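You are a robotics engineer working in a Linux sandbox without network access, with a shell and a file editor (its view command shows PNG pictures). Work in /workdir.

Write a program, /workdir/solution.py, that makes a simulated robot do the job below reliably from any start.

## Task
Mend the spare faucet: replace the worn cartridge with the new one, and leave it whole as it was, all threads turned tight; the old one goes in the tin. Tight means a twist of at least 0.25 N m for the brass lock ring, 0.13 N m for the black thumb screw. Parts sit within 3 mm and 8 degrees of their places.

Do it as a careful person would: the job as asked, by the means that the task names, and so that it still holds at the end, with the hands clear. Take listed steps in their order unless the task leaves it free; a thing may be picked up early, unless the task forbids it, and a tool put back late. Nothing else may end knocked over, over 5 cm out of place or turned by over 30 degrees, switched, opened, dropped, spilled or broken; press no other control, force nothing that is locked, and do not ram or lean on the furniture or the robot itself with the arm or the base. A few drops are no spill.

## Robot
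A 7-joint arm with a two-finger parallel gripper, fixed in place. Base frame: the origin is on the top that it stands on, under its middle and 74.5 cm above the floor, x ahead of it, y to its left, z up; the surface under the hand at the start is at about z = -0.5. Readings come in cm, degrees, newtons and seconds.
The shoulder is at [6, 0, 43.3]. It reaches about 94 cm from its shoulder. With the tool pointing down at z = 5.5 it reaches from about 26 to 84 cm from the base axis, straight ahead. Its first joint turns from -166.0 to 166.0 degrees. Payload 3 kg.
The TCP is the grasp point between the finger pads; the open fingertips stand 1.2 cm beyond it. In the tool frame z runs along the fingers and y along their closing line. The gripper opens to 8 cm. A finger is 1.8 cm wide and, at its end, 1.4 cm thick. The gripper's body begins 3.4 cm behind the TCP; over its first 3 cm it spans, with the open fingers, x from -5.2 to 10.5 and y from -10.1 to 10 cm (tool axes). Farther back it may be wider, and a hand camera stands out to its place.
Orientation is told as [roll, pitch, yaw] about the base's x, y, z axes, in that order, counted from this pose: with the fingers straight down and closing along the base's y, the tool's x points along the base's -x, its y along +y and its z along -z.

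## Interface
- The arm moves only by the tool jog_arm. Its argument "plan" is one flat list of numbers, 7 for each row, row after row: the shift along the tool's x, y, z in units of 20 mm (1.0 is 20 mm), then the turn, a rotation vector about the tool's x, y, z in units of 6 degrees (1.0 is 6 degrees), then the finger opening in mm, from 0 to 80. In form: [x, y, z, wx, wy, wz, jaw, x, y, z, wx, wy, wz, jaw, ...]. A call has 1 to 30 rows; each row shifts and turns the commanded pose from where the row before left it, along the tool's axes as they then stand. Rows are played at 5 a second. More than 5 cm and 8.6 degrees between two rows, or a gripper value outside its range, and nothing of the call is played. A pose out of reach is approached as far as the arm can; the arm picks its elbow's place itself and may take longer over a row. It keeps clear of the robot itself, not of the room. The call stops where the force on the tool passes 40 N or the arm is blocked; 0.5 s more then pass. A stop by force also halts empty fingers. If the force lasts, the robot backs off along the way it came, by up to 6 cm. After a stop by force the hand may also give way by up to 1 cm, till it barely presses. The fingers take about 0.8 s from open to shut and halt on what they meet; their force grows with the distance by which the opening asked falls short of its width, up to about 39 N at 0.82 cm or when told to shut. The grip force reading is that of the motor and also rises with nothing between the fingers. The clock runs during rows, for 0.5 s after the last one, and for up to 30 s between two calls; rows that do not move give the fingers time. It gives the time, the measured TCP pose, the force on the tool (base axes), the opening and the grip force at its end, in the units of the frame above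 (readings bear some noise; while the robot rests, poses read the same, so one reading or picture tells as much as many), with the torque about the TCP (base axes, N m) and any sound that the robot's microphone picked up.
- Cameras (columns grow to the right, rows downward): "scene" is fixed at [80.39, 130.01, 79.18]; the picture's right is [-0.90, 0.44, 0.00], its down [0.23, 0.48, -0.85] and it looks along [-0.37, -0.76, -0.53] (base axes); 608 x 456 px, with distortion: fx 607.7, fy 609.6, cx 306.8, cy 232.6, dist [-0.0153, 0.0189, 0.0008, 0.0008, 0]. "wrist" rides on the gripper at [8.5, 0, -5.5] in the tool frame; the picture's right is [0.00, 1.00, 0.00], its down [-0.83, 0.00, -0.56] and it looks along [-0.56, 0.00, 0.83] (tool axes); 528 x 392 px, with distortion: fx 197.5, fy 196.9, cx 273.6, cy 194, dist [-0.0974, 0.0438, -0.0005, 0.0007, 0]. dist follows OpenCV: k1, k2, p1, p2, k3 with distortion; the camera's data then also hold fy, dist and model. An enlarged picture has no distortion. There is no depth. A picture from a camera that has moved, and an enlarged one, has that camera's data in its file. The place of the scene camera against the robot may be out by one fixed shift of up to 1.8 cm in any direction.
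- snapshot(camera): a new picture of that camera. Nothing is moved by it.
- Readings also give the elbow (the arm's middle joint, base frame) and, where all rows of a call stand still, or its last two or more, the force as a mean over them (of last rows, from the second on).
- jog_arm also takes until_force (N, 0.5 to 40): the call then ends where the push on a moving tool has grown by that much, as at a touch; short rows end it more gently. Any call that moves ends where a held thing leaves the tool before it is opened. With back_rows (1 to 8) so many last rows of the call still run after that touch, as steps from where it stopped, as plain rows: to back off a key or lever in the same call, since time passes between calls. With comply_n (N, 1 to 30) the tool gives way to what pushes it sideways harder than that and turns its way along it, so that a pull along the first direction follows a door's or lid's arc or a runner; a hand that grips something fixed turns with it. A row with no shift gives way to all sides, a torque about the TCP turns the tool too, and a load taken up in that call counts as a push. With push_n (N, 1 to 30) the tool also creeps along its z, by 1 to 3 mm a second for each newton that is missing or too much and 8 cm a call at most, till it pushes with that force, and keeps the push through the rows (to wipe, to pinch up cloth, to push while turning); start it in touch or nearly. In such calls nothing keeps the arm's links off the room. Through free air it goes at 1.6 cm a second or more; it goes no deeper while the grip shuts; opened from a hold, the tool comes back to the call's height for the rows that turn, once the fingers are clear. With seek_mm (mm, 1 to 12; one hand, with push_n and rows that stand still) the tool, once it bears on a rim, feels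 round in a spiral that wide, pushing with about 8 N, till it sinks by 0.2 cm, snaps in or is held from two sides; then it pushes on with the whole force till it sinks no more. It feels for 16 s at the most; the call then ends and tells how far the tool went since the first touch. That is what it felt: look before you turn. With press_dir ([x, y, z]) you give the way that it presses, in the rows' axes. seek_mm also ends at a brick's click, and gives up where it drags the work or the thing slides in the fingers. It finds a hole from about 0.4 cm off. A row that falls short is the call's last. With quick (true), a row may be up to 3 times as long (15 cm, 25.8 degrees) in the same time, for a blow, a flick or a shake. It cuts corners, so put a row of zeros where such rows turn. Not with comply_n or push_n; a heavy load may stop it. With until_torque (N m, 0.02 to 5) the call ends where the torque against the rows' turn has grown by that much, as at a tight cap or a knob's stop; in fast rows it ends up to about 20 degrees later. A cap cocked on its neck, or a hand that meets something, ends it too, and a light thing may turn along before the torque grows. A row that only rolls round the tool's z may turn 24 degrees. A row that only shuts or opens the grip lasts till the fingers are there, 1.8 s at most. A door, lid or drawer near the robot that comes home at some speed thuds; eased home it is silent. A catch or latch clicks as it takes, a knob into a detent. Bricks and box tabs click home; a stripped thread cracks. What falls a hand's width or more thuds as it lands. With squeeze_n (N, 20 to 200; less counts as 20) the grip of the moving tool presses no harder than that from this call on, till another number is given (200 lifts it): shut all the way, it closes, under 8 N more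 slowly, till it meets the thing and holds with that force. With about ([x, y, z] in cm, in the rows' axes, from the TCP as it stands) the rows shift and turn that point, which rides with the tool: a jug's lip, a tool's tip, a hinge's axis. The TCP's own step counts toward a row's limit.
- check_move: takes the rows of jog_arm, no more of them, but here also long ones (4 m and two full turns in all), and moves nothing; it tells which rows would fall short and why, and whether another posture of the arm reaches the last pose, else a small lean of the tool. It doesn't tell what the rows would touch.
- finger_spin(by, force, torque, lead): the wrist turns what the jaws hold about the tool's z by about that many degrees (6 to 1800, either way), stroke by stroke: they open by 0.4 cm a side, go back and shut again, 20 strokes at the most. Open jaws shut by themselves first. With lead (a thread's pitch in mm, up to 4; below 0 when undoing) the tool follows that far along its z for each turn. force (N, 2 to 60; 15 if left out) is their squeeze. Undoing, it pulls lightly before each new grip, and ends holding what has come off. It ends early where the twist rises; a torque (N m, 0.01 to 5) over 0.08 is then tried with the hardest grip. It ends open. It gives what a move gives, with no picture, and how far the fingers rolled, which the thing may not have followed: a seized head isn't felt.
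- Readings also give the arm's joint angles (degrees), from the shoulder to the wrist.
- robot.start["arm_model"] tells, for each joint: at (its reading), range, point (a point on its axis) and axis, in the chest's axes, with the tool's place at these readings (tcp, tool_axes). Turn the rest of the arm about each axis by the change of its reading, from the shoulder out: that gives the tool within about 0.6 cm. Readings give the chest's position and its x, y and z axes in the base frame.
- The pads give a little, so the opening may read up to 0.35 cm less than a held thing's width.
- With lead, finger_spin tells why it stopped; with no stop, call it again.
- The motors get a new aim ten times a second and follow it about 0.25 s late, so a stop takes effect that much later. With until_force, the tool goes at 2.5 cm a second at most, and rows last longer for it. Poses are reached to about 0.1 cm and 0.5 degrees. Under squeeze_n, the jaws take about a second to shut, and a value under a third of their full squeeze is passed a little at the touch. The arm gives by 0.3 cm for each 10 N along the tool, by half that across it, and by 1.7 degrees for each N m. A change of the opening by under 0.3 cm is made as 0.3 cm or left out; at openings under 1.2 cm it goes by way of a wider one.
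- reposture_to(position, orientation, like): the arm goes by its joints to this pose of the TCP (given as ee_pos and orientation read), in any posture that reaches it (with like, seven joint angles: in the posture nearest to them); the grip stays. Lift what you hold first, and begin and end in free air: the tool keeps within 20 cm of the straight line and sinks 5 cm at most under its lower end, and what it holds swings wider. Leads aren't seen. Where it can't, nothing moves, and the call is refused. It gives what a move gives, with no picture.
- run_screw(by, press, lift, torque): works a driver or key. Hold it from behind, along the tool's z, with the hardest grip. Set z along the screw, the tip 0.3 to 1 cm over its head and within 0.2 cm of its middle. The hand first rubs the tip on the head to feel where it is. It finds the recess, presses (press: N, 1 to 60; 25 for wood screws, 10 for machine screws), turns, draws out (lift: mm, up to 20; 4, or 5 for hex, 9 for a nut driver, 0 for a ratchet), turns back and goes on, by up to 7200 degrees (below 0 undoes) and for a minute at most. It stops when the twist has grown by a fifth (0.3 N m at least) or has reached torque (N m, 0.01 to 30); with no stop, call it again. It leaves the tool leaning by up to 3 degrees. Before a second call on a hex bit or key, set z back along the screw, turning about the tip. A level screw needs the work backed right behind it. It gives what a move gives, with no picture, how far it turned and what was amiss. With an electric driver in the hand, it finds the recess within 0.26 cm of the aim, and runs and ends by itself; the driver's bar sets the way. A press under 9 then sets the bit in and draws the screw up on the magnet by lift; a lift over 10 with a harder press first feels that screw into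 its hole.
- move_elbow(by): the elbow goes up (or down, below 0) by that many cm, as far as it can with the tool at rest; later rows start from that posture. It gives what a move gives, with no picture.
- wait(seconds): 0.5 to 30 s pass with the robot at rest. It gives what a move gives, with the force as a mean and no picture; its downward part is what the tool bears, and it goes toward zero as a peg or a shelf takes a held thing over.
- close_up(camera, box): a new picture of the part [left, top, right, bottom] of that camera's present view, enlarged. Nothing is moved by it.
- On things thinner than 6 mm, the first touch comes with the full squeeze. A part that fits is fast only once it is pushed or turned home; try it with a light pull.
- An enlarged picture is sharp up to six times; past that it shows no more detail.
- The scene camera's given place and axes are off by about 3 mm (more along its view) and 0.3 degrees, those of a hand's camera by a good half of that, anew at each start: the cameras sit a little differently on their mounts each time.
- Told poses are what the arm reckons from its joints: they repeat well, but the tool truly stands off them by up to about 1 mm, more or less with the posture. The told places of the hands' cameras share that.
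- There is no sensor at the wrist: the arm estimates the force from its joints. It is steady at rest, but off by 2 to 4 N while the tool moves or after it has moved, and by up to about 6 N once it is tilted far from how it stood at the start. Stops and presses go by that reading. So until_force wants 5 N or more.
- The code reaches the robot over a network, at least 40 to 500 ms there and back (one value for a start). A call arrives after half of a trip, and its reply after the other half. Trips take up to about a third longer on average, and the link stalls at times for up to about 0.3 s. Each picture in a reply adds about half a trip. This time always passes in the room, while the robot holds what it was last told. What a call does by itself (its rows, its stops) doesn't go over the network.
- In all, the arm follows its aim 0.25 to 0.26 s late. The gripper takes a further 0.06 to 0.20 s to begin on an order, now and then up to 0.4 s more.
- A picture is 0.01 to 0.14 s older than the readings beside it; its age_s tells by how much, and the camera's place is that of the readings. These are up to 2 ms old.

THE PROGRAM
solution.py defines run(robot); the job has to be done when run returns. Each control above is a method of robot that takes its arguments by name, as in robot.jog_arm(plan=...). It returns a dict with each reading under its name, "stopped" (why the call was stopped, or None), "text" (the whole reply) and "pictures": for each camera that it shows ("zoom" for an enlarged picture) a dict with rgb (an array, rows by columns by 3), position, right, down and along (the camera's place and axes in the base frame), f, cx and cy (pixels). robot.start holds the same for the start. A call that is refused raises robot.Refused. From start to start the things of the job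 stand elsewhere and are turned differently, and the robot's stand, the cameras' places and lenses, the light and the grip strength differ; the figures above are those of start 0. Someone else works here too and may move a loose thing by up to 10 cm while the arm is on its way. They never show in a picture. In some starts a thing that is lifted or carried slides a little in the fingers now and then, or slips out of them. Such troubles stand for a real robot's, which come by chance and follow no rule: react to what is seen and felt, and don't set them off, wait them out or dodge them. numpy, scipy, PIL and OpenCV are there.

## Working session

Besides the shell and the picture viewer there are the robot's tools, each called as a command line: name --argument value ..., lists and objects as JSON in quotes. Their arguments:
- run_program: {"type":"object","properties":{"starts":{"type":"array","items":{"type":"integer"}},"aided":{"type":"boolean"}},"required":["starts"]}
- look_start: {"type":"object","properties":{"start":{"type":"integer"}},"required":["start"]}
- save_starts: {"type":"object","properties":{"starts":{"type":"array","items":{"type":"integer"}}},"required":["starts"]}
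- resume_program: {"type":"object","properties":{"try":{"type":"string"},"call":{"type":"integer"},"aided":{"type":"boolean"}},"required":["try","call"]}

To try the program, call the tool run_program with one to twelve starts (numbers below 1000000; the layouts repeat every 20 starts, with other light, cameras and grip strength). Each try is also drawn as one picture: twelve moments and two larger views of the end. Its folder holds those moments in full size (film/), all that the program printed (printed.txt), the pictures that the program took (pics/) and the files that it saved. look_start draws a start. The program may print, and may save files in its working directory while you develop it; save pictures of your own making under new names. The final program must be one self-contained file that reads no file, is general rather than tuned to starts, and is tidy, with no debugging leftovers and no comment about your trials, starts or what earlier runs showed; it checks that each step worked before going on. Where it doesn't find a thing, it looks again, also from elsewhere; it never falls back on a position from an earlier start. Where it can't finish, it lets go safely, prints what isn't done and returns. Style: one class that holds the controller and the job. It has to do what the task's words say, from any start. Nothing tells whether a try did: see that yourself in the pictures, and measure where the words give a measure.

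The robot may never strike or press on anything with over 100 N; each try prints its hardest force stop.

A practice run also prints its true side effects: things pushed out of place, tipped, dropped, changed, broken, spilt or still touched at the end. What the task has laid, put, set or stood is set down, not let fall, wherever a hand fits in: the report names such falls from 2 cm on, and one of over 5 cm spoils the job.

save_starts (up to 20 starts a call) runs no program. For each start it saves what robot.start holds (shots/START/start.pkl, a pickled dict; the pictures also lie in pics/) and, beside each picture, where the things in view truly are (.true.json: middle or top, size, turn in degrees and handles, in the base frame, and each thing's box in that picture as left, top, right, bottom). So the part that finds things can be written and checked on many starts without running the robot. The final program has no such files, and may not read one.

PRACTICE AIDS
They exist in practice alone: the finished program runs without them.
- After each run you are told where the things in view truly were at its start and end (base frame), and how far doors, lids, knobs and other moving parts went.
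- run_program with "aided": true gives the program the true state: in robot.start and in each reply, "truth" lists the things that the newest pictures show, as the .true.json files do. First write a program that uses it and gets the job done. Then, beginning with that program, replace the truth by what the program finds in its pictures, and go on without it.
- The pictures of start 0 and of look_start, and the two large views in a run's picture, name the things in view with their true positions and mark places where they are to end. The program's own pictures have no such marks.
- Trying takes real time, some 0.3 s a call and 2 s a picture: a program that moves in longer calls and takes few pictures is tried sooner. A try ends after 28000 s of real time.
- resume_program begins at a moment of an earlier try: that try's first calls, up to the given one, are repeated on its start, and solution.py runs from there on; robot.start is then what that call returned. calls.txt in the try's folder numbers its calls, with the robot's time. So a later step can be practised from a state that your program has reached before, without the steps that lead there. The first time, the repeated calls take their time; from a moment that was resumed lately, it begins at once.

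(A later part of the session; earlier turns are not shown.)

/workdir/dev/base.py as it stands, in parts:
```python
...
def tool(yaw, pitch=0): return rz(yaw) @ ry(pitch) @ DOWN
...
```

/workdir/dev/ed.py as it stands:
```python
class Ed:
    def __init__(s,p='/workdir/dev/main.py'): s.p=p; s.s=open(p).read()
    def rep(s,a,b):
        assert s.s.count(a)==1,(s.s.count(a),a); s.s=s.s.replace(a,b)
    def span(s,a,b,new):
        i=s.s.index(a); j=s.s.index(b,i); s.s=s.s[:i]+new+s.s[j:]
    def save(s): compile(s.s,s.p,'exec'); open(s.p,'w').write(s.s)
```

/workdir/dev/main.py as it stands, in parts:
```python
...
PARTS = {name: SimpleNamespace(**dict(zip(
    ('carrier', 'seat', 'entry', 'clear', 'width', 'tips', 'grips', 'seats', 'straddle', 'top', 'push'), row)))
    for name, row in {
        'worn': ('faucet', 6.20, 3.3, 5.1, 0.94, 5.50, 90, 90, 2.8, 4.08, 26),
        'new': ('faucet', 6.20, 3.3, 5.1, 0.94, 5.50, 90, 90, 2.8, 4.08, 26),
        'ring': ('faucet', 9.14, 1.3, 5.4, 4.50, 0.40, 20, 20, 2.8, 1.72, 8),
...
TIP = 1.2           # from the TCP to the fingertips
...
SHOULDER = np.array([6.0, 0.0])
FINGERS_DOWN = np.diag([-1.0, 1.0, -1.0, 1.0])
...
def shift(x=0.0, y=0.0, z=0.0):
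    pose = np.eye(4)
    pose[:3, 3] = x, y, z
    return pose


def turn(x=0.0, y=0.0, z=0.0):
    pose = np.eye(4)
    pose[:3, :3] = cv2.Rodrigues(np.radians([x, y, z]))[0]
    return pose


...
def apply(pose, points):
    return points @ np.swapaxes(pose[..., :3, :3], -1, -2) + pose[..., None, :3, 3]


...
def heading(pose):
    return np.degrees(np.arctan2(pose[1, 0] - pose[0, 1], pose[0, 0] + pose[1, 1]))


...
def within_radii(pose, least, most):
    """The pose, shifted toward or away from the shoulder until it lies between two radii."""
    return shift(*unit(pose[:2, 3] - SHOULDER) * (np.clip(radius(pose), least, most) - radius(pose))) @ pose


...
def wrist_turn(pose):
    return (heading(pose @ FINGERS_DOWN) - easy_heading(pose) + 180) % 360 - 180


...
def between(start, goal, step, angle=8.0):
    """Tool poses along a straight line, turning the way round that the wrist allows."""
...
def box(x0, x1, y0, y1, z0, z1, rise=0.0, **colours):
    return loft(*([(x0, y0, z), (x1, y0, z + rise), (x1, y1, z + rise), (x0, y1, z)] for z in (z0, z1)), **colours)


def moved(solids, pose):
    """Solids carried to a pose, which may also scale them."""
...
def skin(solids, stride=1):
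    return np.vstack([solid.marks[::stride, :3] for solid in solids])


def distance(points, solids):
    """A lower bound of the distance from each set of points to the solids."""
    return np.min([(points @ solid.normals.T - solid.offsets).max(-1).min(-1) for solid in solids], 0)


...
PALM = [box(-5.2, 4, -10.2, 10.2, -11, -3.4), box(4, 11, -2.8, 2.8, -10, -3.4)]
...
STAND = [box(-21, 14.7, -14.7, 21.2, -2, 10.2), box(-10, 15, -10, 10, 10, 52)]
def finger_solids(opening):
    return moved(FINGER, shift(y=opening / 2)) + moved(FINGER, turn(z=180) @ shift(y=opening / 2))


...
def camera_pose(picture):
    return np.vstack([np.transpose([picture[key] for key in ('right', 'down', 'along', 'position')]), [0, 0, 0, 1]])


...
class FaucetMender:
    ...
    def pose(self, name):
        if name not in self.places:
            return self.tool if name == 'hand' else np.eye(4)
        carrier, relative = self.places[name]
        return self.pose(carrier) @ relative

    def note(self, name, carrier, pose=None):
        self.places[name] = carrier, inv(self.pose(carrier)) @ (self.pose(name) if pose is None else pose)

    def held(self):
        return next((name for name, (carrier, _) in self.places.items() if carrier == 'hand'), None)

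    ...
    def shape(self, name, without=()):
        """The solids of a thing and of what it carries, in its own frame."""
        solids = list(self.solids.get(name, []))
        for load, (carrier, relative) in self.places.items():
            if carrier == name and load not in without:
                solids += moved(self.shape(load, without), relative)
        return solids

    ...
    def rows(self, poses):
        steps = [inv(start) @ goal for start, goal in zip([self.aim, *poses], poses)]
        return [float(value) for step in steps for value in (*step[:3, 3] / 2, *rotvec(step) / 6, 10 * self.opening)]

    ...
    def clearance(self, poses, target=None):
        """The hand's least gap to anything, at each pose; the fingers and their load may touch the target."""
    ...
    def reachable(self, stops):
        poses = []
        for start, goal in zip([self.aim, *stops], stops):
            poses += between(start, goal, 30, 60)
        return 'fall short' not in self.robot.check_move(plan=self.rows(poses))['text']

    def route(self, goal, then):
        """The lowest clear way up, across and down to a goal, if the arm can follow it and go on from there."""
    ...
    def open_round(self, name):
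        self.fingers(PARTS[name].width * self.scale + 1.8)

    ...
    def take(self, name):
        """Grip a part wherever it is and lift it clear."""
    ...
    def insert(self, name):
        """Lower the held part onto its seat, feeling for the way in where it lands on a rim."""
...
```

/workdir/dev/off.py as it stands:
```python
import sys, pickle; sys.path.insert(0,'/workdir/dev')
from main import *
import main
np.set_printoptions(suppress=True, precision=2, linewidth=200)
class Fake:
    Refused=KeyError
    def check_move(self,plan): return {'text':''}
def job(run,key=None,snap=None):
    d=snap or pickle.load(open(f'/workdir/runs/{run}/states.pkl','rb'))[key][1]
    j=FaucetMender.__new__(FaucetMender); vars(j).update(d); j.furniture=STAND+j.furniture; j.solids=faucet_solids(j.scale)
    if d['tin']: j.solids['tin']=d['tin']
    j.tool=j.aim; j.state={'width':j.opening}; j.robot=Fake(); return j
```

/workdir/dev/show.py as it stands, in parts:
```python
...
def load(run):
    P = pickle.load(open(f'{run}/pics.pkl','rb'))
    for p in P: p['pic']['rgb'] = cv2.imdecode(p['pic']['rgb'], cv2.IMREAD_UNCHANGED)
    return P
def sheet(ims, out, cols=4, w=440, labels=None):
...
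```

```bash
cd /workdir && for s in 23 29 32 33; do echo "## $s"; grep -m1 -B3 SETBACK runs/029_start$s/log.txt | cut -c1-200; done; echo "## 25"; sed -n '/==== fit new/,$p' runs/029_start25/log.txt | cut -c1-200 | head -22; echo "## 31"; sed -n '/==== remove ring/,/==== discard/p' runs/029_start31/log.txt | cut -c1-170 | head -30; grep "MOVED\|SETB" runs/029_start31/log.txt | cut -c1-170 | head;  echo "## 37"; sed -n '/==== tighten screw/,$p' runs/029_start37/log.txt | sed 's/stopped in row//; s/the torque grew.*comman[a-z]*//' | cut -c1-120 | grep -v "stroke screw [0-9.]* [34]"
```

```text
## 23
553 768s approach 162 wrist 7 lean 0 gap [1.14] at [ -6.47 -14.59] r 64 0.1s
554 768s MISS #52 dome room 0.048 err [1.4  7.9  0.12] tilt 0.0/0  0.4s
559 772s see #54 dome lost 0.617 err [ 0.12 -0.04  0.12] tilt 0.0/0  0.4s
559 772s !! SETBACK no clear way within reach ['fit', 'take', 'reach', 'approach', 'approach'] [33.7, 26.6, 4.5, 106.0, -3.1, 47.3, -43.0]
## 29
666 913s heard snap
667 918s PRESS dome -0.039 0 F-170 L-89/0 N-1
667 918s ==== fit lever elbow [ 1. 11.  2.]
668 919s !! SETBACK no clear way within reach ['fit', 'take', 'reach', 'approach', 'approach'] [8.9, 10.5, -1.1, 153.8, -0.3, 15.5, -52.6]
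## 32
519 713s heard snap
520 718s PRESS dome 0.036 0 F-101 L-91/0 N-1
520 718s ==== fit lever elbow [-2. 10. -1.]
521 719s !! SETBACK no clear way within reach ['fit', 'take', 'reach', 'approach', 'approach'] [50.7, 16.6, 19.4, 145.2, -16.4, 19.6, -22.9]
## 33
289 462s approach 162 wrist -61 lean 0 gap [1.33] at [ 9.28 -8.14] r 55 0.1s
290 462s MISS #46 ring room 0.02 err [ 5.39  6.96 -0.05] tilt 0.0/0  0.3s
295 468s see #48 ring lost 0.502 err [-0.03 -0.01 -0.05] tilt 0.0/0  0.3s
295 468s !! SETBACK no clear way within reach ['fit', 'take', 'reach', 'approach', 'approach'] [18.9, 13.2, 26.1, 128.8, -9.1, 39.6, -38.7]
## 25
252 462s ==== fit new elbow [-4.  1.  0.]
256 474s approach 36 wrist -43 lean 0 gap [2.59] at [-4.14 23.09] r 23 0.1s
257 474s see #40 new room 0.666 err [-0.09  0.02 -0.02] tilt 0.0/0 yaw -0.2  0.4s
260 480s grip new 0.967 39.3 [-0.03 -0.12  0.03] [0.9, -1.5, 0.2] -175.0 F-177 L0/0 N2
262 481s see #41 new hand 0.662 err [-0.08 -0.02 -0.13] tilt 0.9/0 yaw -0.2 chg [-0.14 -0.01  0.12] [ 0.   0.9 -0. ] 0.4s
264 481s STOP stopped in row 4: the held thing left the tool; the commanded pose is   -0.01 -41.5
264 484s !! SETBACK a part slipped out of the fingers ['fit', 'insert', 'reach', 'approach', 'approach', 'travel', 'play'] [39.1, 8.0, -20.8, 170.5, 55.1, 3.6, -41.5]
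270 492s elbow [7.13, 10.9, 74.1] [7.49, 4.31, 75.6] [-0.05  0.03 -0.05] [152.1, 13.5, -146.9, 159.0, 13.6, 33.3, -54.7]
273 495s see #43 new lost 0.714 err [-0.1   0.26  0.02] tilt 90.0/90 yaw 0.2  0.8s
273 495s !! SETBACK no clear way within reach ['fit', 'take', 'reach', 'approach', 'approach'] [152.0, 13.6, -146.8, 158.9, 13.6, 33.3, -54.7]
276 500s !! SETBACK no clear way within reach ['fit', 'take', 'reach', 'approach', 'approach'] [152.0, 13.6, -146.8, 158.9, 13.6, 33.3, -54.7]
279 504s !! SETBACK no clear way within reach ['fit', 'take', 'reach', 'approach', 'approach'] [152.0, 13.6, -146.8, 158.9, 13.6, 33.3, -54.7]
282 506s !! SETBACK no clear way within reach ['fit', 'take', 'reach', 'approach', 'approach'] [152.0, 13.6, -146.8, 158.9, 13.6, 33.3, -54.7]
282 506s ==== get_clear elbow [ 0. 14.  5.]
284 509s END {'new': (-6.61, 90), 'ring': (-9.45, 0), 'dome': (-9.25, 0), 'lever': (-12.34, 0), 'screw': (-12.4, 0)} lever yaw 0.0 new yaw 4.0 worn [-0.1  0.1  3.7] faucet -1.0
## 31
148 247s ==== remove ring elbow [1. 6. 2.]
153 254s see #29 faucet room 0.625 err [-0.1   0.09 -0.07] tilt 0.0/0 yaw 0.3  1.0s
157 261s   stroke ring 4.457 40.7 [-0.04  0.02  0.03] [0.5, 0.3, 2.2] 89.0 F-143 L-44/0 N-2
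164 273s   stroke ring 4.497 19.5 [0.   0.03 0.01] [-0.5, 1.8, 0.1] -50.0 F-143 L-44/0 N-2
171 285s   stroke ring 4.537 20.8 [-0.05  0.04  0.  ] [2.5, 1.5, 1.1] 171.0 F-143 L-44/0 N-2
178 297s   stroke ring 4.537 19.3 [-0.06  0.03 -0.02] [0.1, -0.4, 1.2] 31.0 F-143 L-44/0 N-2
188 312s approach 162 wrist -9 lean 0 gap [1.19] at [-5.07 -0.24] r 51 0.1s
189 312s see #30 faucet room 0.632 err [-0.04 -0.02 -0.07] tilt 0.0/0 yaw -0.0  0.9s
192 319s grip ring 4.497 41.2 [0.04 0.02 0.09] [-0.1, 0.6, -0.7] -110.0 F-143 L-44/0 N-2
194 321s STOP stopped in row 10: the held thing left the tool; the commanded pose is  0.06 -24.9
194 324s !! SETBACK a part slipped out of the fingers ['remove', 'take', 'rise', 'go', 'play'] [16.0, 25.1, 13.1, 134.5, -15.2, 21.7, -24.9]
201 329s see #32 ring lost 0.643 err [-0.02  0.14 -0.06] tilt 2.3/0  0.4s
206 341s see #33 faucet room 0.591 err [-0.07  0.05 -0.07] tilt 0.0/0 yaw 0.1  0.8s
210 348s   stroke ring 4.497 41.4 [-0.05  0.04  0.04] [0.9, -0.4, 0.2] -108.0 F-143 L-44/0 N-2
212 350s !! MOVED faucet [47.5 28.7  5.2] [46.6 28.4  5.2] 0 tool [49.33 26.24 10.86]
217 360s   stroke ring 4.457 20.3 [-0.05  0.02  0.06] [1.3, 0.3, 0.7] -91.0 F-128 L-59/0 N-17
219 362s !! MOVED ring [49.1 26.4 10.5] [50.2 26.  10.5] 0 tool [49.41 26.42 10.99]
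219 362s !! MOVED worn [49.1 26.4  9.9] [50.2 26.   9.9] 0 tool [49.41 26.42 10.99]
219 362s !! MOVED faucet [46.6 28.4  5.2] [47.2 27.   5.2] 0 tool [49.41 26.42 10.99]
224 373s   stroke ring 4.497 19.9 [-0.03  0.27  0.01] [4.9, 6.4, 0.6] -74.0 F-109 L-78/0 N-36
226 374s STOP stopped in row 6: the held thing left the tool; the commanded pose is   0.03 -16.3
226 374s !! MOVED ring [50.2 26.  10.5] [51.7 28.  11. ] 6 tool [49.13 26.07 10.99]
226 374s !! MOVED worn [50.2 26.   9.9] [51.7 27.9 10.4] 6 tool [49.13 26.07 10.99]
226 374s !! MOVED faucet [47.2 27.   5.2] [48.5 27.7  5.7] 6 tool [49.13 26.07 10.99]
226 377s !! SETBACK stopped in row 6: the held thing left the tool; the commanded pose is now the measured one ['remove', 'take', 'unscrew', 'roll', 'play'] [2.6, 33.6, 2
233 387s MISS #34 faucet room 0.155 err [ 0.36  2.59 -0.07] tilt 0.0/0 yaw -51.0  0.8s
238 393s see #36 faucet lost 0.605 err [ 0.04  0.03 -0.08] tilt 0.0/0 yaw 0.1  1.3s
242 404s see #37 faucet room 0.572 err [ 0.01 -0.02 -0.08] tilt 0.0/0 yaw -0.2  0.9s
246 412s   stroke ring 4.497 40.9 [ 0.1   0.06 -0.02] [-2.4, -4.0, 2.5] -85.0 F-94 L-93/0 N39
253 424s   stroke ring 4.457 20.2 [0.08 0.11 0.03] [-0.5, -2.7, 0.3] 135.0 F-94 L-93/0 N39
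194 324s !! SETBACK a part slipped out of the fingers ['remove', 'take', 'rise', 'go', 'play'] [16.0, 25.1, 13.1, 134.5, -15.2, 21.7, -24.9]
212 350s !! MOVED faucet [47.5 28.7  5.2] [46.6 28.4  5.2] 0 tool [49.33 26.24 10.86]
219 362s !! MOVED ring [49.1 26.4 10.5] [50.2 26.  10.5] 0 tool [49.41 26.42 10.99]
219 362s !! MOVED worn [49.1 26.4  9.9] [50.2 26.   9.9] 0 tool [49.41 26.42 10.99]
219 362s !! MOVED faucet [46.6 28.4  5.2] [47.2 27.   5.2] 0 tool [49.41 26.42 10.99]
226 374s !! MOVED ring [50.2 26.  10.5] [51.7 28.  11. ] 6 tool [49.13 26.07 10.99]
226 374s !! MOVED worn [50.2 26.   9.9] [51.7 27.9 10.4] 6 tool [49.13 26.07 10.99]
226 374s !! MOVED faucet [47.2 27.   5.2] [48.5 27.7  5.7] 6 tool [49.13 26.07 10.99]
226 377s !! SETBACK stopped in row 6: the held thing left the tool; the commanded pose is now the measured one ['remove', 'take', 'unscrew', 'roll', 'play'] [2.6, 33.6, 2
## 37
543 808s ==== tighten screw elbow [4. 6. 6.]
548 815s see #69 faucet room 0.578 err [0.11 0.05 0.13] tilt 0.0/0 yaw 0.5  1.4s
552 822s   stroke screw 2.028 19.5 [0.01 0.03 0.02] [1.8, 2.9, -1.4] -105.0 F-149 L0/3 N0
559 838s   stroke screw 2.028 18.2 [-0.05  0.06  0.03] [2.4, 3.3, -2.2] 64.0 F-149 L0/3 N0
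561 839s STOP  5:  p  -0.09 -139.1
572 850s   twist 0.024
586 861s   twist 0.068 0.374
591 867s   stroke screw 2.028 19.1 [0.05 0.04 0.02] [2.5, 0.8, -1.7] 17.0 F-149 L0/3 N0
598 882s   stroke screw 2.028 19.0 [ 0.02  0.04 -0.01] [2.2, 3.4, -0.6] -172.0 F-149 L0/3 N0
600 883s STOP  17:    0.07 -69.8
611 898s   twist 0.036
625 910s   twist 0.067 0.386
630 917s   stroke screw 2.069 18.9 [-0.04  0.    0.02] [1.4, 1.8, -1.8] 60.0 F-149 L0/3 N0
637 931s   stroke screw 2.028 20.0 [0.02 0.02 0.01] [1.1, 1.5, -2.3] -130.0 F-149 L-1/3 N0
639 932s STOP  4:  p  0.02 -146.6
650 943s   twist 0.089
664 955s   twist -0.003 0.439
669 960s   stroke screw 2.028 19.0 [0.07 0.02 0.04] [-0.1, 3.2, -2.0] -167.0 F-149 L-1/3 N0
671 961s STOP  6:  p  0.19 -132.9
682 972s   twist 0.05
696 985s   twist 0.044 0.4
701 993s   stroke screw 2.028 18.9 [0.03 0.02 0.03] [1.8, 4.3, -0.8] 139.0 F-149 L0/4 N0
708 1008s   stroke screw 2.028 18.7 [ 0.03  0.01 -0.03] [2.3, 3.3, -1.4] -51.0 F-149 L-1/3 N0
710 1009s STOP  12:    0.09 -97.9
721 1021s   twist 0.086
735 1033s   twist 0.036 0.436
740 1039s   stroke screw 2.028 18.7 [ 0.03 -0.01  0.01] [2.2, 3.2, -1.6] -145.0 F-149 L-1/2 N0
742 1040s STOP  12:    0.14 -97.0
753 1054s   twist 0.141
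767 1066s   twist 0.098 0.491
772 1072s   stroke screw 2.028 19.2 [-0.03  0.02 -0.01] [0.9, 3.2, -1.7] 120.0 F-149 L-1/1 N0
774 1073s STOP  6:  p  0.16 -129.3
785 1085s   twist 0.113
799 1097s   twist 0.129 0.462
804 1103s   stroke screw 2.028 18.3 [ 0.    0.02 -0.  ] [1.9, 4.2, -2.8] 64.0 F-149 L-1/1 N0
806 1103s STOP  5:  p  0.17 -133.8
817 1114s   twist 0.046
831 1127s   twist 0.143 0.396
836 1132s   stroke screw 2.028 18.4 [0.01 0.01 0.05] [1.3, 4.6, -2.1] 13.0 F-149 L-1/1 N0
838 1133s STOP  3:  p  0.15 -144.0
849 1144s   twist 0.106
863 1156s   twist 0.069 0.456
868 1162s   stroke screw 2.028 17.9 [ 0.01 -0.    0.04] [1.5, 2.0, -1.3] -24.0 F-149 L-1/0 N0
870 1162s STOP  9:  p  0.11 -110.0
881 1175s   twist 0.113
895 1187s   twist 0.18 0.462
900 1193s   stroke screw 2.028 19.3 [ 0.03  0.   -0.01] [3.2, 3.6, -2.7] -98.0 F-149 L-1/0 N0
902 1194s STOP  3:  p  -0.06 -144.7
913 1204s   twist 0.043
926 1216s   twist 0.47 0.392
933 1222s   twist 0.42 0.392
939 1231s approach 18 wrist -8 lean 0 gap [4.65] at [-5.34  0.06] r 56 0.0s
942 1237s PRESS screw 0.002 0 F-149 L-1/0 N0
942 1237s ==== get_clear elbow [-2. 11.  4.]
944 1239s END {'new': (0.05, 0), 'ring': (-0.02, 0), 'dome': (0.07, 0), 'lever': (0.05, 0), 'screw': (0.04, 0)} lever ya
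```

```bash
cd /workdir && cat > dev/t9.py <<'E'
import sys; sys.path.insert(0,'/workdir/dev')
from off import *
from show import load
for run,n in (('029_start23','dome'),('029_start29','lever'),('029_start32','lever'),('029_start33','ring'),('029_start25','new')):
    j=job(run,'get_clear'); print(run, n, (inv(j.pose('faucet'))@j.pose(n))[:3,3], round(heading(inv(j.pose('faucet'))@j.pose(n))), 'tin',(inv(j.pose('faucet'))@j.pose('tin'))[:2,3], j.tin_size)
    def fingers(o,s=0): j.opening=o; j.state['width']=o
    j.fingers=fingers
    def travel(goal,then=()):
        ends=j.clearance([j.aim,goal]); r=j.route(goal,then)
        print(' wrist',round(wrist_turn(goal)),'lean',round(np.degrees(np.arccos(min(1,-goal[2,2])))),ends,r is not None); return False
    j.travel=travel
    oc=j.clearance
    def cl(p,t=None):
        g=oc(p,t)
        if t:
            front=finger_solids(j.opening)
            for i in np.argsort(-g)[:6]:
                q=p[i]; print('  ',round(wrist_turn(q)),round(np.degrees(np.arccos(min(1,-q[2,2])))),g[i].round(2),'furn',distance(apply(q,skin(PALM+front,4)),j.furniture).round(1),'floor',(apply(q,skin(PALM+front))[:,2].min()-j.floor).round(2),{m:(float(distance(apply(inv(q)@j.pose(m),skin(j.shape(m))),PALM).round(1)),float(distance(apply(inv(q)@j.pose(m),skin(j.shape(m))),front).round(1))) for m in ('faucet','tin',n)})
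        return g
    j.clearance=cl
    try: j.take(n)
    except RuntimeError as e: print(e)
E
python3 dev/t9.py; grep -h "see.*lever room" runs/029_start{29,32}/log.txt; grep -c "torque grew" runs/029_*/log.txt | tr '\n' ' '; for s in 23 24 28 29 31 32 35 36 37 38; do echo $s $(sed -n '/==== tighten ring/,/==== fit dome/p' runs/029_start$s/log.txt | awk '$3=="STOP"{print "S"} $3=="twist"{print $4} $3=="stroke"{print $(NF-2)}' | tr '\n' ' '); done; grep -h END runs/029_*/log.txt | grep -o "lever yaw.*"
```

```text
029_start23 dome [-5.55 -9.06  0.01] -129 tin [  9.04 -20.1 ] [4.61 5.8 ]
   2 45 0.23 furn 0.2 floor 0.53 {'faucet': (0.9, 0.2), 'tin': (1.2, 5.4), 'dome': (2.3, 0.9)}
   2 52 0.11 furn 0.6 floor -0.02 {'faucet': (1.4, 0.3), 'tin': (0.2, 4.5), 'dome': (2.2, 0.9)}
   -117 0 -0.23 furn -0.2 floor 0.53 {'faucet': (0.6, 0.2), 'tin': (3.6, 6.7), 'dome': (2.4, 0.9)}
   22 52 -0.78 furn 2.4 floor -0.02 {'faucet': (-0.9, -0.4), 'tin': (0.6, 5.1), 'dome': (2.2, 0.9)}
   22 45 -1.0 furn 2.3 floor 0.53 {'faucet': (-1.2, -0.4), 'tin': (1.7, 5.9), 'dome': (2.3, 0.9)}
   -98 25 -1.05 furn 0.2 floor 0.43 {'faucet': (-1.2, 1.0), 'tin': (0.6, 3.6), 'dome': (2.3, 0.9)}
no clear way within reach
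029_start29 lever [ -0.49 -14.62   0.01] -89 tin [  8.76 -20.11] [4.02 5.49]
   139 12 0.24 furn 0.5 floor 0.38 {'faucet': (3.5, 7.7), 'tin': (2.5, 0.1), 'lever': (2.1, 0.9)}
   139 25 0.03 furn 0.0 floor 0.38 {'faucet': (1.8, 7.0), 'tin': (2.9, 0.5), 'lever': (2.3, 0.9)}
   139 0 -0.12 furn 0.9 floor 0.38 {'faucet': (3.9, 8.1), 'tin': (2.3, -0.1), 'lever': (2.1, 0.9)}
   139 12 -0.61 furn 0.9 floor 0.38 {'faucet': (5.9, 7.8), 'tin': (1.3, -0.1), 'lever': (1.1, 0.9)}
   -41 0 -0.62 furn 0.9 floor 0.38 {'faucet': (1.2, 8.1), 'tin': (2.3, -0.1), 'lever': (2.1, 0.9)}
   -41 12 -0.76 furn 0.6 floor 0.38 {'faucet': (-0.8, 7.7), 'tin': (2.5, 0.1), 'lever': (2.1, 0.9)}
no clear way within reach
029_start32 lever [ -0.86 -16.12   0.03] -90 tin [  9.38 -19.74] [4.22 5.49]
   140 25 0.16 furn 0.2 floor 0.39 {'faucet': (3.0, 8.2), 'tin': (2.0, 0.3), 'lever': (2.2, 0.9)}
   140 12 0.04 furn 0.6 floor 0.39 {'faucet': (5.0, 9.2), 'tin': (2.1, 0.3), 'lever': (2.1, 0.9)}
   -40 12 -0.55 furn 0.6 floor 0.39 {'faucet': (0.5, 9.2), 'tin': (2.1, 0.3), 'lever': (2.1, 0.9)}
   -40 25 -0.6 furn 0.2 floor 0.29 {'faucet': (-0.7, 8.2), 'tin': (2.0, 0.3), 'lever': (2.2, 0.9)}
   140 45 -0.71 furn -0.7 floor 0.39 {'faucet': (0.9, 6.3), 'tin': (2.1, 0.3), 'lever': (2.6, 0.9)}
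   140 0 -0.75 furn 0.8 floor 0.39 {'faucet': (5.4, 9.6), 'tin': (2.3, 0.3), 'lever': (2.0, 0.9)}
no clear way within reach
029_start33 ring [12.5   1.84  0.02] -123 tin [  9.76 -20.93] [4.6  5.68]
   10 45 0.72 furn 10.8 floor 0.39 {'faucet': (0.9, 2.9), 'tin': (4.8, 8.9), 'ring': (2.6, 1.0)}
   -10 45 0.21 furn 13.6 floor 0.39 {'faucet': (0.1, 2.1), 'tin': (2.1, 6.2), 'ring': (2.6, 1.0)}
   50 25 0.09 furn 8.7 floor 0.39 {'faucet': (0.1, 2.9), 'tin': (5.7, 8.5), 'ring': (2.8, 1.0)}
   -130 25 0.09 furn 8.7 floor 0.3 {'faucet': (0.1, 2.9), 'tin': (5.7, 8.5), 'ring': (2.8, 1.0)}
   90 25 0.09 furn 11.1 floor 0.39 {'faucet': (-0.0, 2.2), 'tin': (8.6, 10.9), 'ring': (2.8, 1.0)}
   70 25 0.09 furn 8.8 floor 0.39 {'faucet': (0.1, 2.4), 'tin': (6.7, 7.8), 'ring': (2.8, 1.0)}
 wrist 10 lean 45 [12.61  0.53] False
no clear way within reach
029_start25 new [-0.31 20.08  1.73] -176 tin [  9.36 -20.17] [3.75 5.5 ]
   -113 38 -4.94 furn -4.9 floor 1.15 {'faucet': (5.1, 9.4), 'tin': (24.7, 30.5), 'new': (3.6, 0.3)}
   -113 45 -4.97 furn -5.0 floor 1.07 {'faucet': (5.0, 9.4), 'tin': (24.7, 30.5), 'new': (3.5, 0.3)}
   67 38 -5.56 furn -4.9 floor -1.44 {'faucet': (5.1, 9.4), 'tin': (24.7, 30.5), 'new': (3.6, 0.3)}
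   67 45 -11.07 furn -5.0 floor -2.82 {'faucet': (5.0, 9.4), 'tin': (24.7, 30.5), 'new': (3.5, 0.3)}
no clear way within reach
156 258s see #26 lever room 0.586 err [-0.2   0.01  0.09] tilt 0.0/0 yaw 1.1  0.5s
118 188s see #22 lever room 0.62 err [ 0.07 -0.1   0.  ] tilt 0.0/0 yaw 0.1  0.6s
runs/029_start23/log.txt:6 runs/029_start24/log.txt:10 runs/029_start25/log.txt:0 runs/029_start28/log.txt:12 runs/029_start29/log.txt:9 runs/029_start31/log.txt:5 runs/029_start32/log.txt:5 runs/029_start33/log.txt:0 runs/029_start35/log.txt:15 runs/029_start36/log.txt:7 runs/029_start37/log.txt:14 runs/029_start38/log.txt:14 23 F-141 S -0.05 F-141 0.013 F-141 S -0.026 F-141 0.011 F-141 S -0.028 F-141 0.031 F-141 S -0.028 F-141 0.045 F-141 F-141 F-141 F-141 S -0.018 F-141 0.064 F-141 S -0.02 F-141 0.55 F-141 0.45
24 F-129 F-129 S 0.019 F-129 0.091 F-129 F-129 S -0.019 F-129 0.045 F-129 F-129 F-129 S 0.042 F-129 0.57 F-129 0.54
28 F-139 S 0.028 F-139 0.053 F-139 F-139 S -0.014 F-139 0.056 F-139 F-139 S -0.014 F-139 0.126 F-139 F-139 S 0.015 F-139 0.52 F-139 0.59
29 F-170 S -0.236 F-170 -0.245 F-170 S -0.211 F-170 -0.204 F-170 S -0.115 F-170 -0.165 F-170 F-170 S -0.151 F-170 -0.169 F-170 S -0.155 F-170 -0.114 F-170 S -0.181 F-170 -0.208 F-170 S -0.198 F-170 -0.154 F-170 F-170 S -0.24 F-170 -0.2 F-170 S -0.193 F-170 0.34 F-170 0.26
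31 F-94 S 0.042 F-94 0.121 F-94 F-94 F-94 F-94 F-94 S 0.098 F-94 0.57 F-94 0.52
32 F-101 F-101 F-101 S -0.056 F-101 -0.066 F-101 S 0.004 F-101 0.059 F-101 F-101 S 0.025 F-101 -0.007 F-101 F-101 S 0.092 F-101 0.333 F-101 S -0.056 F-101 0.52 F-101 0.47
35 F-149 S 0.006 F-149 0.025 F-149 S -0.043 F-149 -0.016 F-149 S -0.025 F-149 -0.066 F-149 F-149 S -0.068 F-149 -0.1 F-149 F-149 S -0.169 F-149 0.3 F-149 0.35
36 F-133 F-133 F-133 S 0.036 F-133 0.053 F-133 F-133 F-133 S 0.089 F-133 0.62 F-133 0.74
37 F-148 F-149 S 0.129 F-149 0.16 F-149 F-149 F-149 F-149 F-149 S 0.049 F-149 0.159 F-149 S 0.074 F-149 0.56 F-149 0.62
38 F-168 F-168 S -0.069 F-168 0.001 F-168 S -0.134 F-168 0.023 F-168 S -0.09 F-168 -0.075 F-168 F-168 S -0.116 F-168 0.46 F-168 0.62
lever yaw 0.0 new yaw -1.0 worn [0.  0.1 3.4] faucet 0.0
lever yaw -1.0 new yaw -1.0 worn [-1.5 -1.8  3.5] faucet -2.0
lever yaw 0.0 new yaw 4.0 worn [-0.1  0.1  3.7] faucet -1.0
lever yaw -2.0 new yaw -2.0 worn [-1.6 -1.1  3.6] faucet 0.0
lever yaw 271.0 new yaw -1.0 worn [-0.2  0.1  3.4] faucet -1.0
lever yaw 0.0 new yaw 0.0 worn [-0.1  0.2  3.6] faucet 47.0
lever yaw 269.0 new yaw -1.0 worn [ 0.1 -0.3  3.5] faucet 
lever yaw 315.0 new yaw 0.0 worn [0.  0.  3.5] faucet 
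lever yaw -2.0 new yaw -1.0 worn [-0.1  0.1  3.4] faucet -1.0
lever yaw -1.0 new yaw -1.0 worn [0.  0.2 3.6] faucet -1.0
lever yaw -1.0 new yaw 0.0 worn [-0.2  0.1  3.5] faucet -2.0
lever yaw -1.0 new yaw 0.0 worn [-0.1 -0.1  3.5] faucet 
```

```bash
cd /workdir && python3 - <<'E'
import json,numpy as np
R=[]
for i in range(60):
    T={}
    for c in ('scene','wrist'):
        for t in json.load(open(f'shots/{i}/pics/000_{c}.true.json'))['things']: T[t['name']]=t
    A=np.array(T['chrome dome']['centre'][:2]); u=T['chrome dome']['yaw']-90; a=np.radians(u); M=np.array([[np.cos(a),np.sin(a)],[-np.sin(a),np.cos(a)]])
    f=lambda p:np.round(M@(np.array(p[:2])-A),1)
    if 'tap leaflet' in T:
        L=T['tap leaflet']; b=np.radians(L['yaw']-90); ex=np.array([np.cos(b),np.sin(b)]); ey=np.array([-ex[1],ex[0]]); c=np.array(L['centre'][:2]); s=L['size']
        if i<20 or i%20 not in [r for r in R]: print(i,f(c),s,L['yaw']-u-90,f(c+ex*s[1]/2+ey*s[0]/2),f(c+ex*s[1]/2-ey*s[0]/2),'new',f(T['new cartridge']['centre']),'sh',f([6,0]))
        R.append(i%20)
E
```

```text
2 [-23.    1.8] [42.9, 19.7, 27.1] 1.0 [-13.5  23.4] [-12.8 -19.5] new [-6.1 11.7] sh [ 9.2 57.7]
9 [-24.8   3.7] [42.4, 19.4, 26.8] -3.0 [-14.   24.4] [-16.2 -18. ] new [-3.6 19.2] sh [ 2.4 41.1]
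13 [-23.6   7.4] [43.9, 20.1, 27.8] 5.0 [-15.5  30.1] [-11.6 -13.6] new [-1.2 16.9] sh [ 4.1 45.7]
14 [-25.3   1.6] [45.3, 20.8, 28.6] -9.0 [-11.5  22.4] [-18.6 -22.4] new [3.5 9.7] sh [12.8 51.9]
15 [-24.9   3.9] [41.7, 19.1, 26.3] -5.0 [-13.6  23.8] [-17.2 -17.7] new [-6.9 10. ] sh [11.8 54. ]
20 [-24.9   6.1] [44.0, 20.2, 27.8] 2.0 [-15.6  28.5] [-14.  -15.5] new [-3.3 14.8] sh [-0.9 45.3]
24 [-24.3  -1.4] [44.5, 20.4, 28.1] -1.0 [-13.7  20.6] [-14.4 -23.9] new [ 1.7 18. ] sh [ 4.  57.9]
25 [-27.4  -1.2] [44.0, 20.2, 27.8] 11.0 [-21.7  22.3] [-13.3 -20.9] new [ 1.6 23.1] sh [ 2. 46.]
26 [-26.1   2.9] [40.5, 18.6, 25.6] -2.0 [-16.1  22.8] [-17.5 -17.7] new [ 1.9 10.7] sh [ 4.2 49.8]
28 [-22.6  -0.1] [41.6, 19.1, 26.3] 0.0 [-13.1  20.7] [-13.1 -20.9] new [ 2.5 19.7] sh [ 0.5 58.4]
30 [-22.3   6.8] [42.4, 19.5, 26.8] -2.0 [-11.8  27.7] [-13.3 -14.7] new [-1.4 12.9] sh [-3.9 47.9]
32 [-22.    4.7] [41.2, 18.9, 26.0] 4.0 [-14.   25.9] [-11.1 -15.2] new [-0.9 17.2] sh [ 4.8 45.4]
39 [-24.4  -0.6] [41.7, 19.1, 26.4] 1.0 [-15.2  20.4] [-14.4 -21.2] new [-3.4 13.9] sh [ 7.1 59.1]
43 [-25.9   3.9] [42.3, 19.4, 26.7] 10.0 [-20.1  26.4] [-12.7 -15.3] new [ 1.8 23.9] sh [ 1.4 49.7]
47 [-25.5   0.4] [41.8, 19.2, 26.4] -12.0 [-11.7  18.9] [-20.4 -22. ] new [-1.8 14.4] sh [ 9.8 51. ]
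51 [-28.6  -1.3] [42.8, 19.6, 27.1] 2.0 [-19.5  20.4] [-18.  -22.3] new [-3.3 10.6] sh [ 6.  50.4]
56 [-27.4   0.5] [45.0, 20.6, 28.4] -9.0 [-13.7  21.1] [-20.7 -23.3] new [ 1.4 21.2] sh [12.  54.1]
58 [-22.3   7.4] [44.2, 20.3, 27.9] 1.0 [-12.5  29.7] [-11.7 -14.5] new [-3.6 15.7] sh [ 2.2 51.8]
```

```bash
cd /workdir && python3 - <<'E'
import sys,json; sys.path.insert(0,'dev')
from show import *
from main import *
ims=[]
for i in (13,14,9,15):
    T={t['name']:t for c in ('scene','wrist') for t in json.load(open(f'shots/{i}/pics/000_{c}.true.json'))['things']}
    L=T['tap leaflet']; s=L['size']; F=shift(*L['centre'])@turn(z=L['yaw']-90)
    pts=apply(F,np.array([[s[1]/2,-s[0]/2,-s[2]/2],[s[1]/2,s[0]/2,-s[2]/2],[-s[1]/2,s[0]/2,s[2]/2],[-s[1]/2,-s[0]/2,s[2]/2]]))
    p=pickle.load(open(f'shots/{i}/start.pkl','rb'))['pictures']['scene']; q=apply(inv(camera_pose(p)),pts); px=q[:,:2]/q[:,2:]*p['f']+[p['cx'],p['cy']]
    im=p['rgb'].copy(); cv2.polylines(im,[np.int32(px)],True,(255,0,0),1); ims.append(im)
sheet(ims,'m1.png',4,400)
E
```

```text
(no output)
```

View /workdir/m1.png

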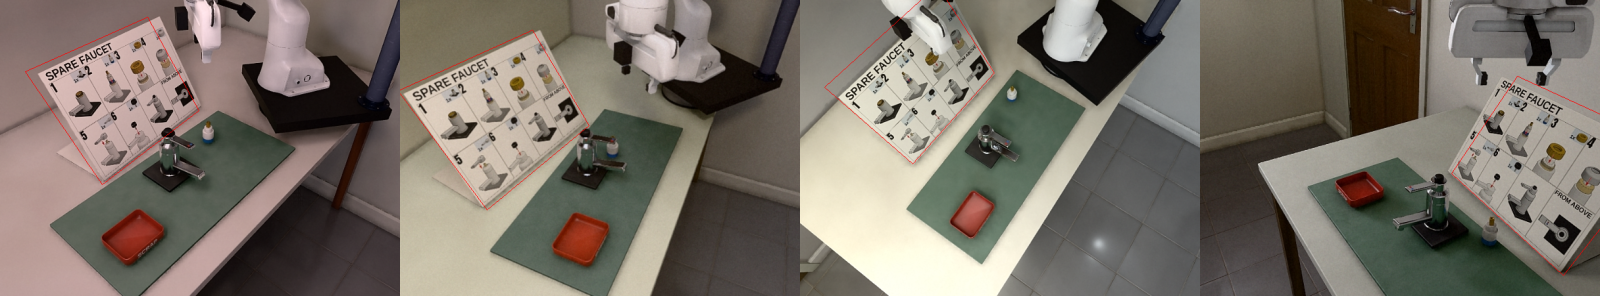

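```bash
cd /workdir && python3 - <<'E'
import sys; sys.path.insert(0,'dev')
from ed import Ed
e=Ed()
e.rep("4.50, 0.40, 20, 20,","4.48, 0.40, 10, 20,"); e.rep("5.14, 0.55, 20, 20,","5.11, 0.55, 10, 20,"); e.rep("3.65, 0.40","3.62, 0.40")
e.rep("TIN_RIM = 2.7\n","PLAY = 1.3          # how much wider than a part the fingers open\nTIN_RIM = 2.7\n")
e.rep("shift(-self.board_size[0] - 1) @ turn(y=-24)","shift(-self.board_size[0] - 1.8) @ turn(y=-29)")
e.span("def resting_poses(","PALM = ",'''def lying(name, scale):
    """The pose of a cartridge or of the screw on its side, centred on the origin."""
    middle, radius = (1.8, 1.03) if name == 'screw' else (3.0, 1.65)
    return shift(-middle * scale, 0, radius * scale) @ turn(y=90)


def resting_poses(name, scale):
    """The ways in which a thing can stand or lie on a level top, every 30 degrees, centred on the origin."""
    faces = {'faucet': [(shift(), 360)],
             'ring': [(shift(), 30)],
             'dome': [(shift(), 30)],
             'lever': [(shift(-3), 360), (shift(-3, 0, 0.65) @ turn(y=21), 360)],
             'screw': [(lying(name, scale), 360)],
             'new': [(shift(), 90), (lying(name, scale), 360)]}
    return [turn(z=yaw) @ face for face, period in faces.get(name, faces['new']) for yaw in range(0, period, 30)]


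def top_grasps(name, scale):
    """Tool poses for gripping a part from its top, in its own frame, and their costs."""
    part = PARTS[name]
    goals, costs = [], []
    for lean in (0, 10, -10, 20, -20, 30, -30, 38, -38, 45, -45, 52, -52):
        tips = part.tips * scale + (0.2 if name == 'screw' else 0.9) * abs(np.sin(np.radians(lean)))
        for skew in (0, 25, -25) if name == 'lever' else (0,):
            for yaw in range(skew, 360 + skew, part.grips):
                goals.append(shift(z=tips) @ turn(z=yaw) @ turn(y=lean) @ shift(z=TIP) @ FINGERS_DOWN)
                costs.append(abs(lean) / 5 + abs(skew) / 8)
    return goals, costs


''')
e.rep("middle, radius = (1.8","middle, height = (1.8"); e.rep("0, radius * scale)","0, height * scale)")
e.rep("front = finger_solids(max(self.opening, self.state['width']))","front = finger_solids(self.opening or self.state['width'] + PLAY)")
e.span("        lowest = max(self.aim[2, 3], goal[2, 3])","    def raise_elbow",'''        lowest = max(self.aim[2, 3], goal[2, 3])
        refusals = 0
        for height, slant in product(np.arange(lowest, max(lowest + 1, 30), 2), (0, 0.5, 1)):
            nearest = np.interp(height, [7, 12, 17], [25, 29, 31])
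            stops = [within_radii(shift(*np.r_[slant * end[:2, 2] / end[2, 2], 1] * (height - end[2, 3])) @ end,
                                  nearest, 78) for end in (self.aim, goal)] + [goal]
            if all(self.clearance(between(start, end, 1.5)).min() > need
                   for start, end, need in zip([self.aim, *stops], stops, needs)):
                if self.reachable([*stops, *then]):
                    return stops
                refusals += 1
                if refusals == 4:
                    break
        return None

''')
e.rep("from types import","from itertools import product\nfrom types import")
e.rep("""        if abs((self.state['elbow'][:2] - SHOULDER) @ [-y, x]) > 6 and self.tool[2, 2] < -0.99:
""","""        ahead, aside = np.array([[x, y], [-y, x]]) @ (self.state['elbow'][:2] - SHOULDER)
        if ahead > 6 and abs(aside) > 6 and self.tool[2, 2] < -0.99:
""")
e.rep("        usable = sorted(usable, key=costs.get)[:300]\n","        usable = sorted(usable, key=costs.get)[:500]\n")
e.rep("""            if self.travel(shift(z=lift) @ goals[i], [shift(z=-0.5) @ goals[i]]):
                return i
""","""            hovers = [shift(z=lift) @ goals[i]] + ([] if self.held() else [goals[i] @ shift(z=-lift)])
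            if self.travel(hovers[self.clearance(hovers, target).clip(max=1).argmax()], [shift(z=-0.5) @ goals[i]]):
                return i
""")
e.span("        goals, costs = [], []\n        for lean in (0, 12","        self.open_round(name)\n        chosen","        goals, costs = top_grasps(name, self.scale)\n")
e.rep("* self.scale + 1.8)","* self.scale + PLAY)")
e.save()
E
cat > dev/t10.py <<'E'
import sys; sys.path.insert(0,'/workdir/dev')
from off import *
run=sys.argv[1]; out=[]
for n,yaw in (('ring',0),('dome',0),('lever',0),('lever',90),('new',0)):
    j=job(run,'fit '+n); j.opening=PARTS[n].width*j.scale+PLAY
    j.furniture=STAND+moved([box(-10,0,-40,40,-5,32)],j.board@shift(-j.board_size[0]-1.8)@turn(y=-29))
    for m in ('ring','dome','lever'):
        if m!=n and j.places[m][0]=='room': j.note(m,'lost')
    F=j.pose('faucet'); G,C=top_grasps(n,j.scale); rows=[]
    for x in range(-7,19,2):
        s=''
        for y in range(-24,28,2):
            P=F@shift(x,y)@turn(z=yaw); j.note(n,'lost')
            if distance(apply(P,skin(j.solids[n],3))+[0,0,.1],j.shape('room'))<0.05: s+=' '; continue
            j.note(n,'room',P); c='#'
            for i in np.argsort(C,kind='stable'):
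                g=P@G[i]
                if abs(wrist_turn(g))<150 and (i%2==0 or n in('lever','new') or C[i]>7) and j.clearance([g],n)[0]>0.3: c=str(int(C[i]/2)) if C[i] else '.'; break
            s+=c
        rows.append(s)
    out.append(rows)
for r in zip(*out): print(' | '.join(r))
E
time python3 dev/t10.py 029_start36
```

```text
.........       .......... | .........       .......... | .........       .......... | #########       ########## | ..........11111...........
........4       #......... | ........         ......... | ......22#       #22....... | #########       ###4444444 | .........       ..........
........3       1......... | .......1         1........ | ......11#       #11....... | 33#33222        1......... | .........       ..........
........1       1......... | ........         ......... |       33#       #33....... | 11#11..         1......... | .........       ..........
........1       1......... | ........         ......... |       35#       #53....... | 34##11.         1......... | .........       ..........
........1       1......... |      ...         ......... |       2##       ##2....... | #####1..        1......... | .........       ..........
      ..1       .......... |       ..         ......... |       ###       ##2....... |       ..1       1......... |       ...       ..........
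      ...       .......... |       1..       .......... |       ###       ##........ |       112       1......... |       ....1   1...........
      11.####433.......... |       11.3####32.......... |       ############........ |       122346###21......... |       ....14#41...........
      1111334331.......... |       .1.1334331.......... |       ##########32........ |       11.235###2.......... |       ....14#41...........
      ...1233321.......... |       ...1233321.......... |       ##23#####321.......1 |       11.1336#31.......... |       ....................
      ...122221........... |       ...122221........... |       121122222111......11 |       ....235#2........... |       ....................
.......................... | .......................... | ........................13 | #####1....13431........... | ..........................
real	0m46.948s
user	0m45.931s
sys	0m0.080s
```

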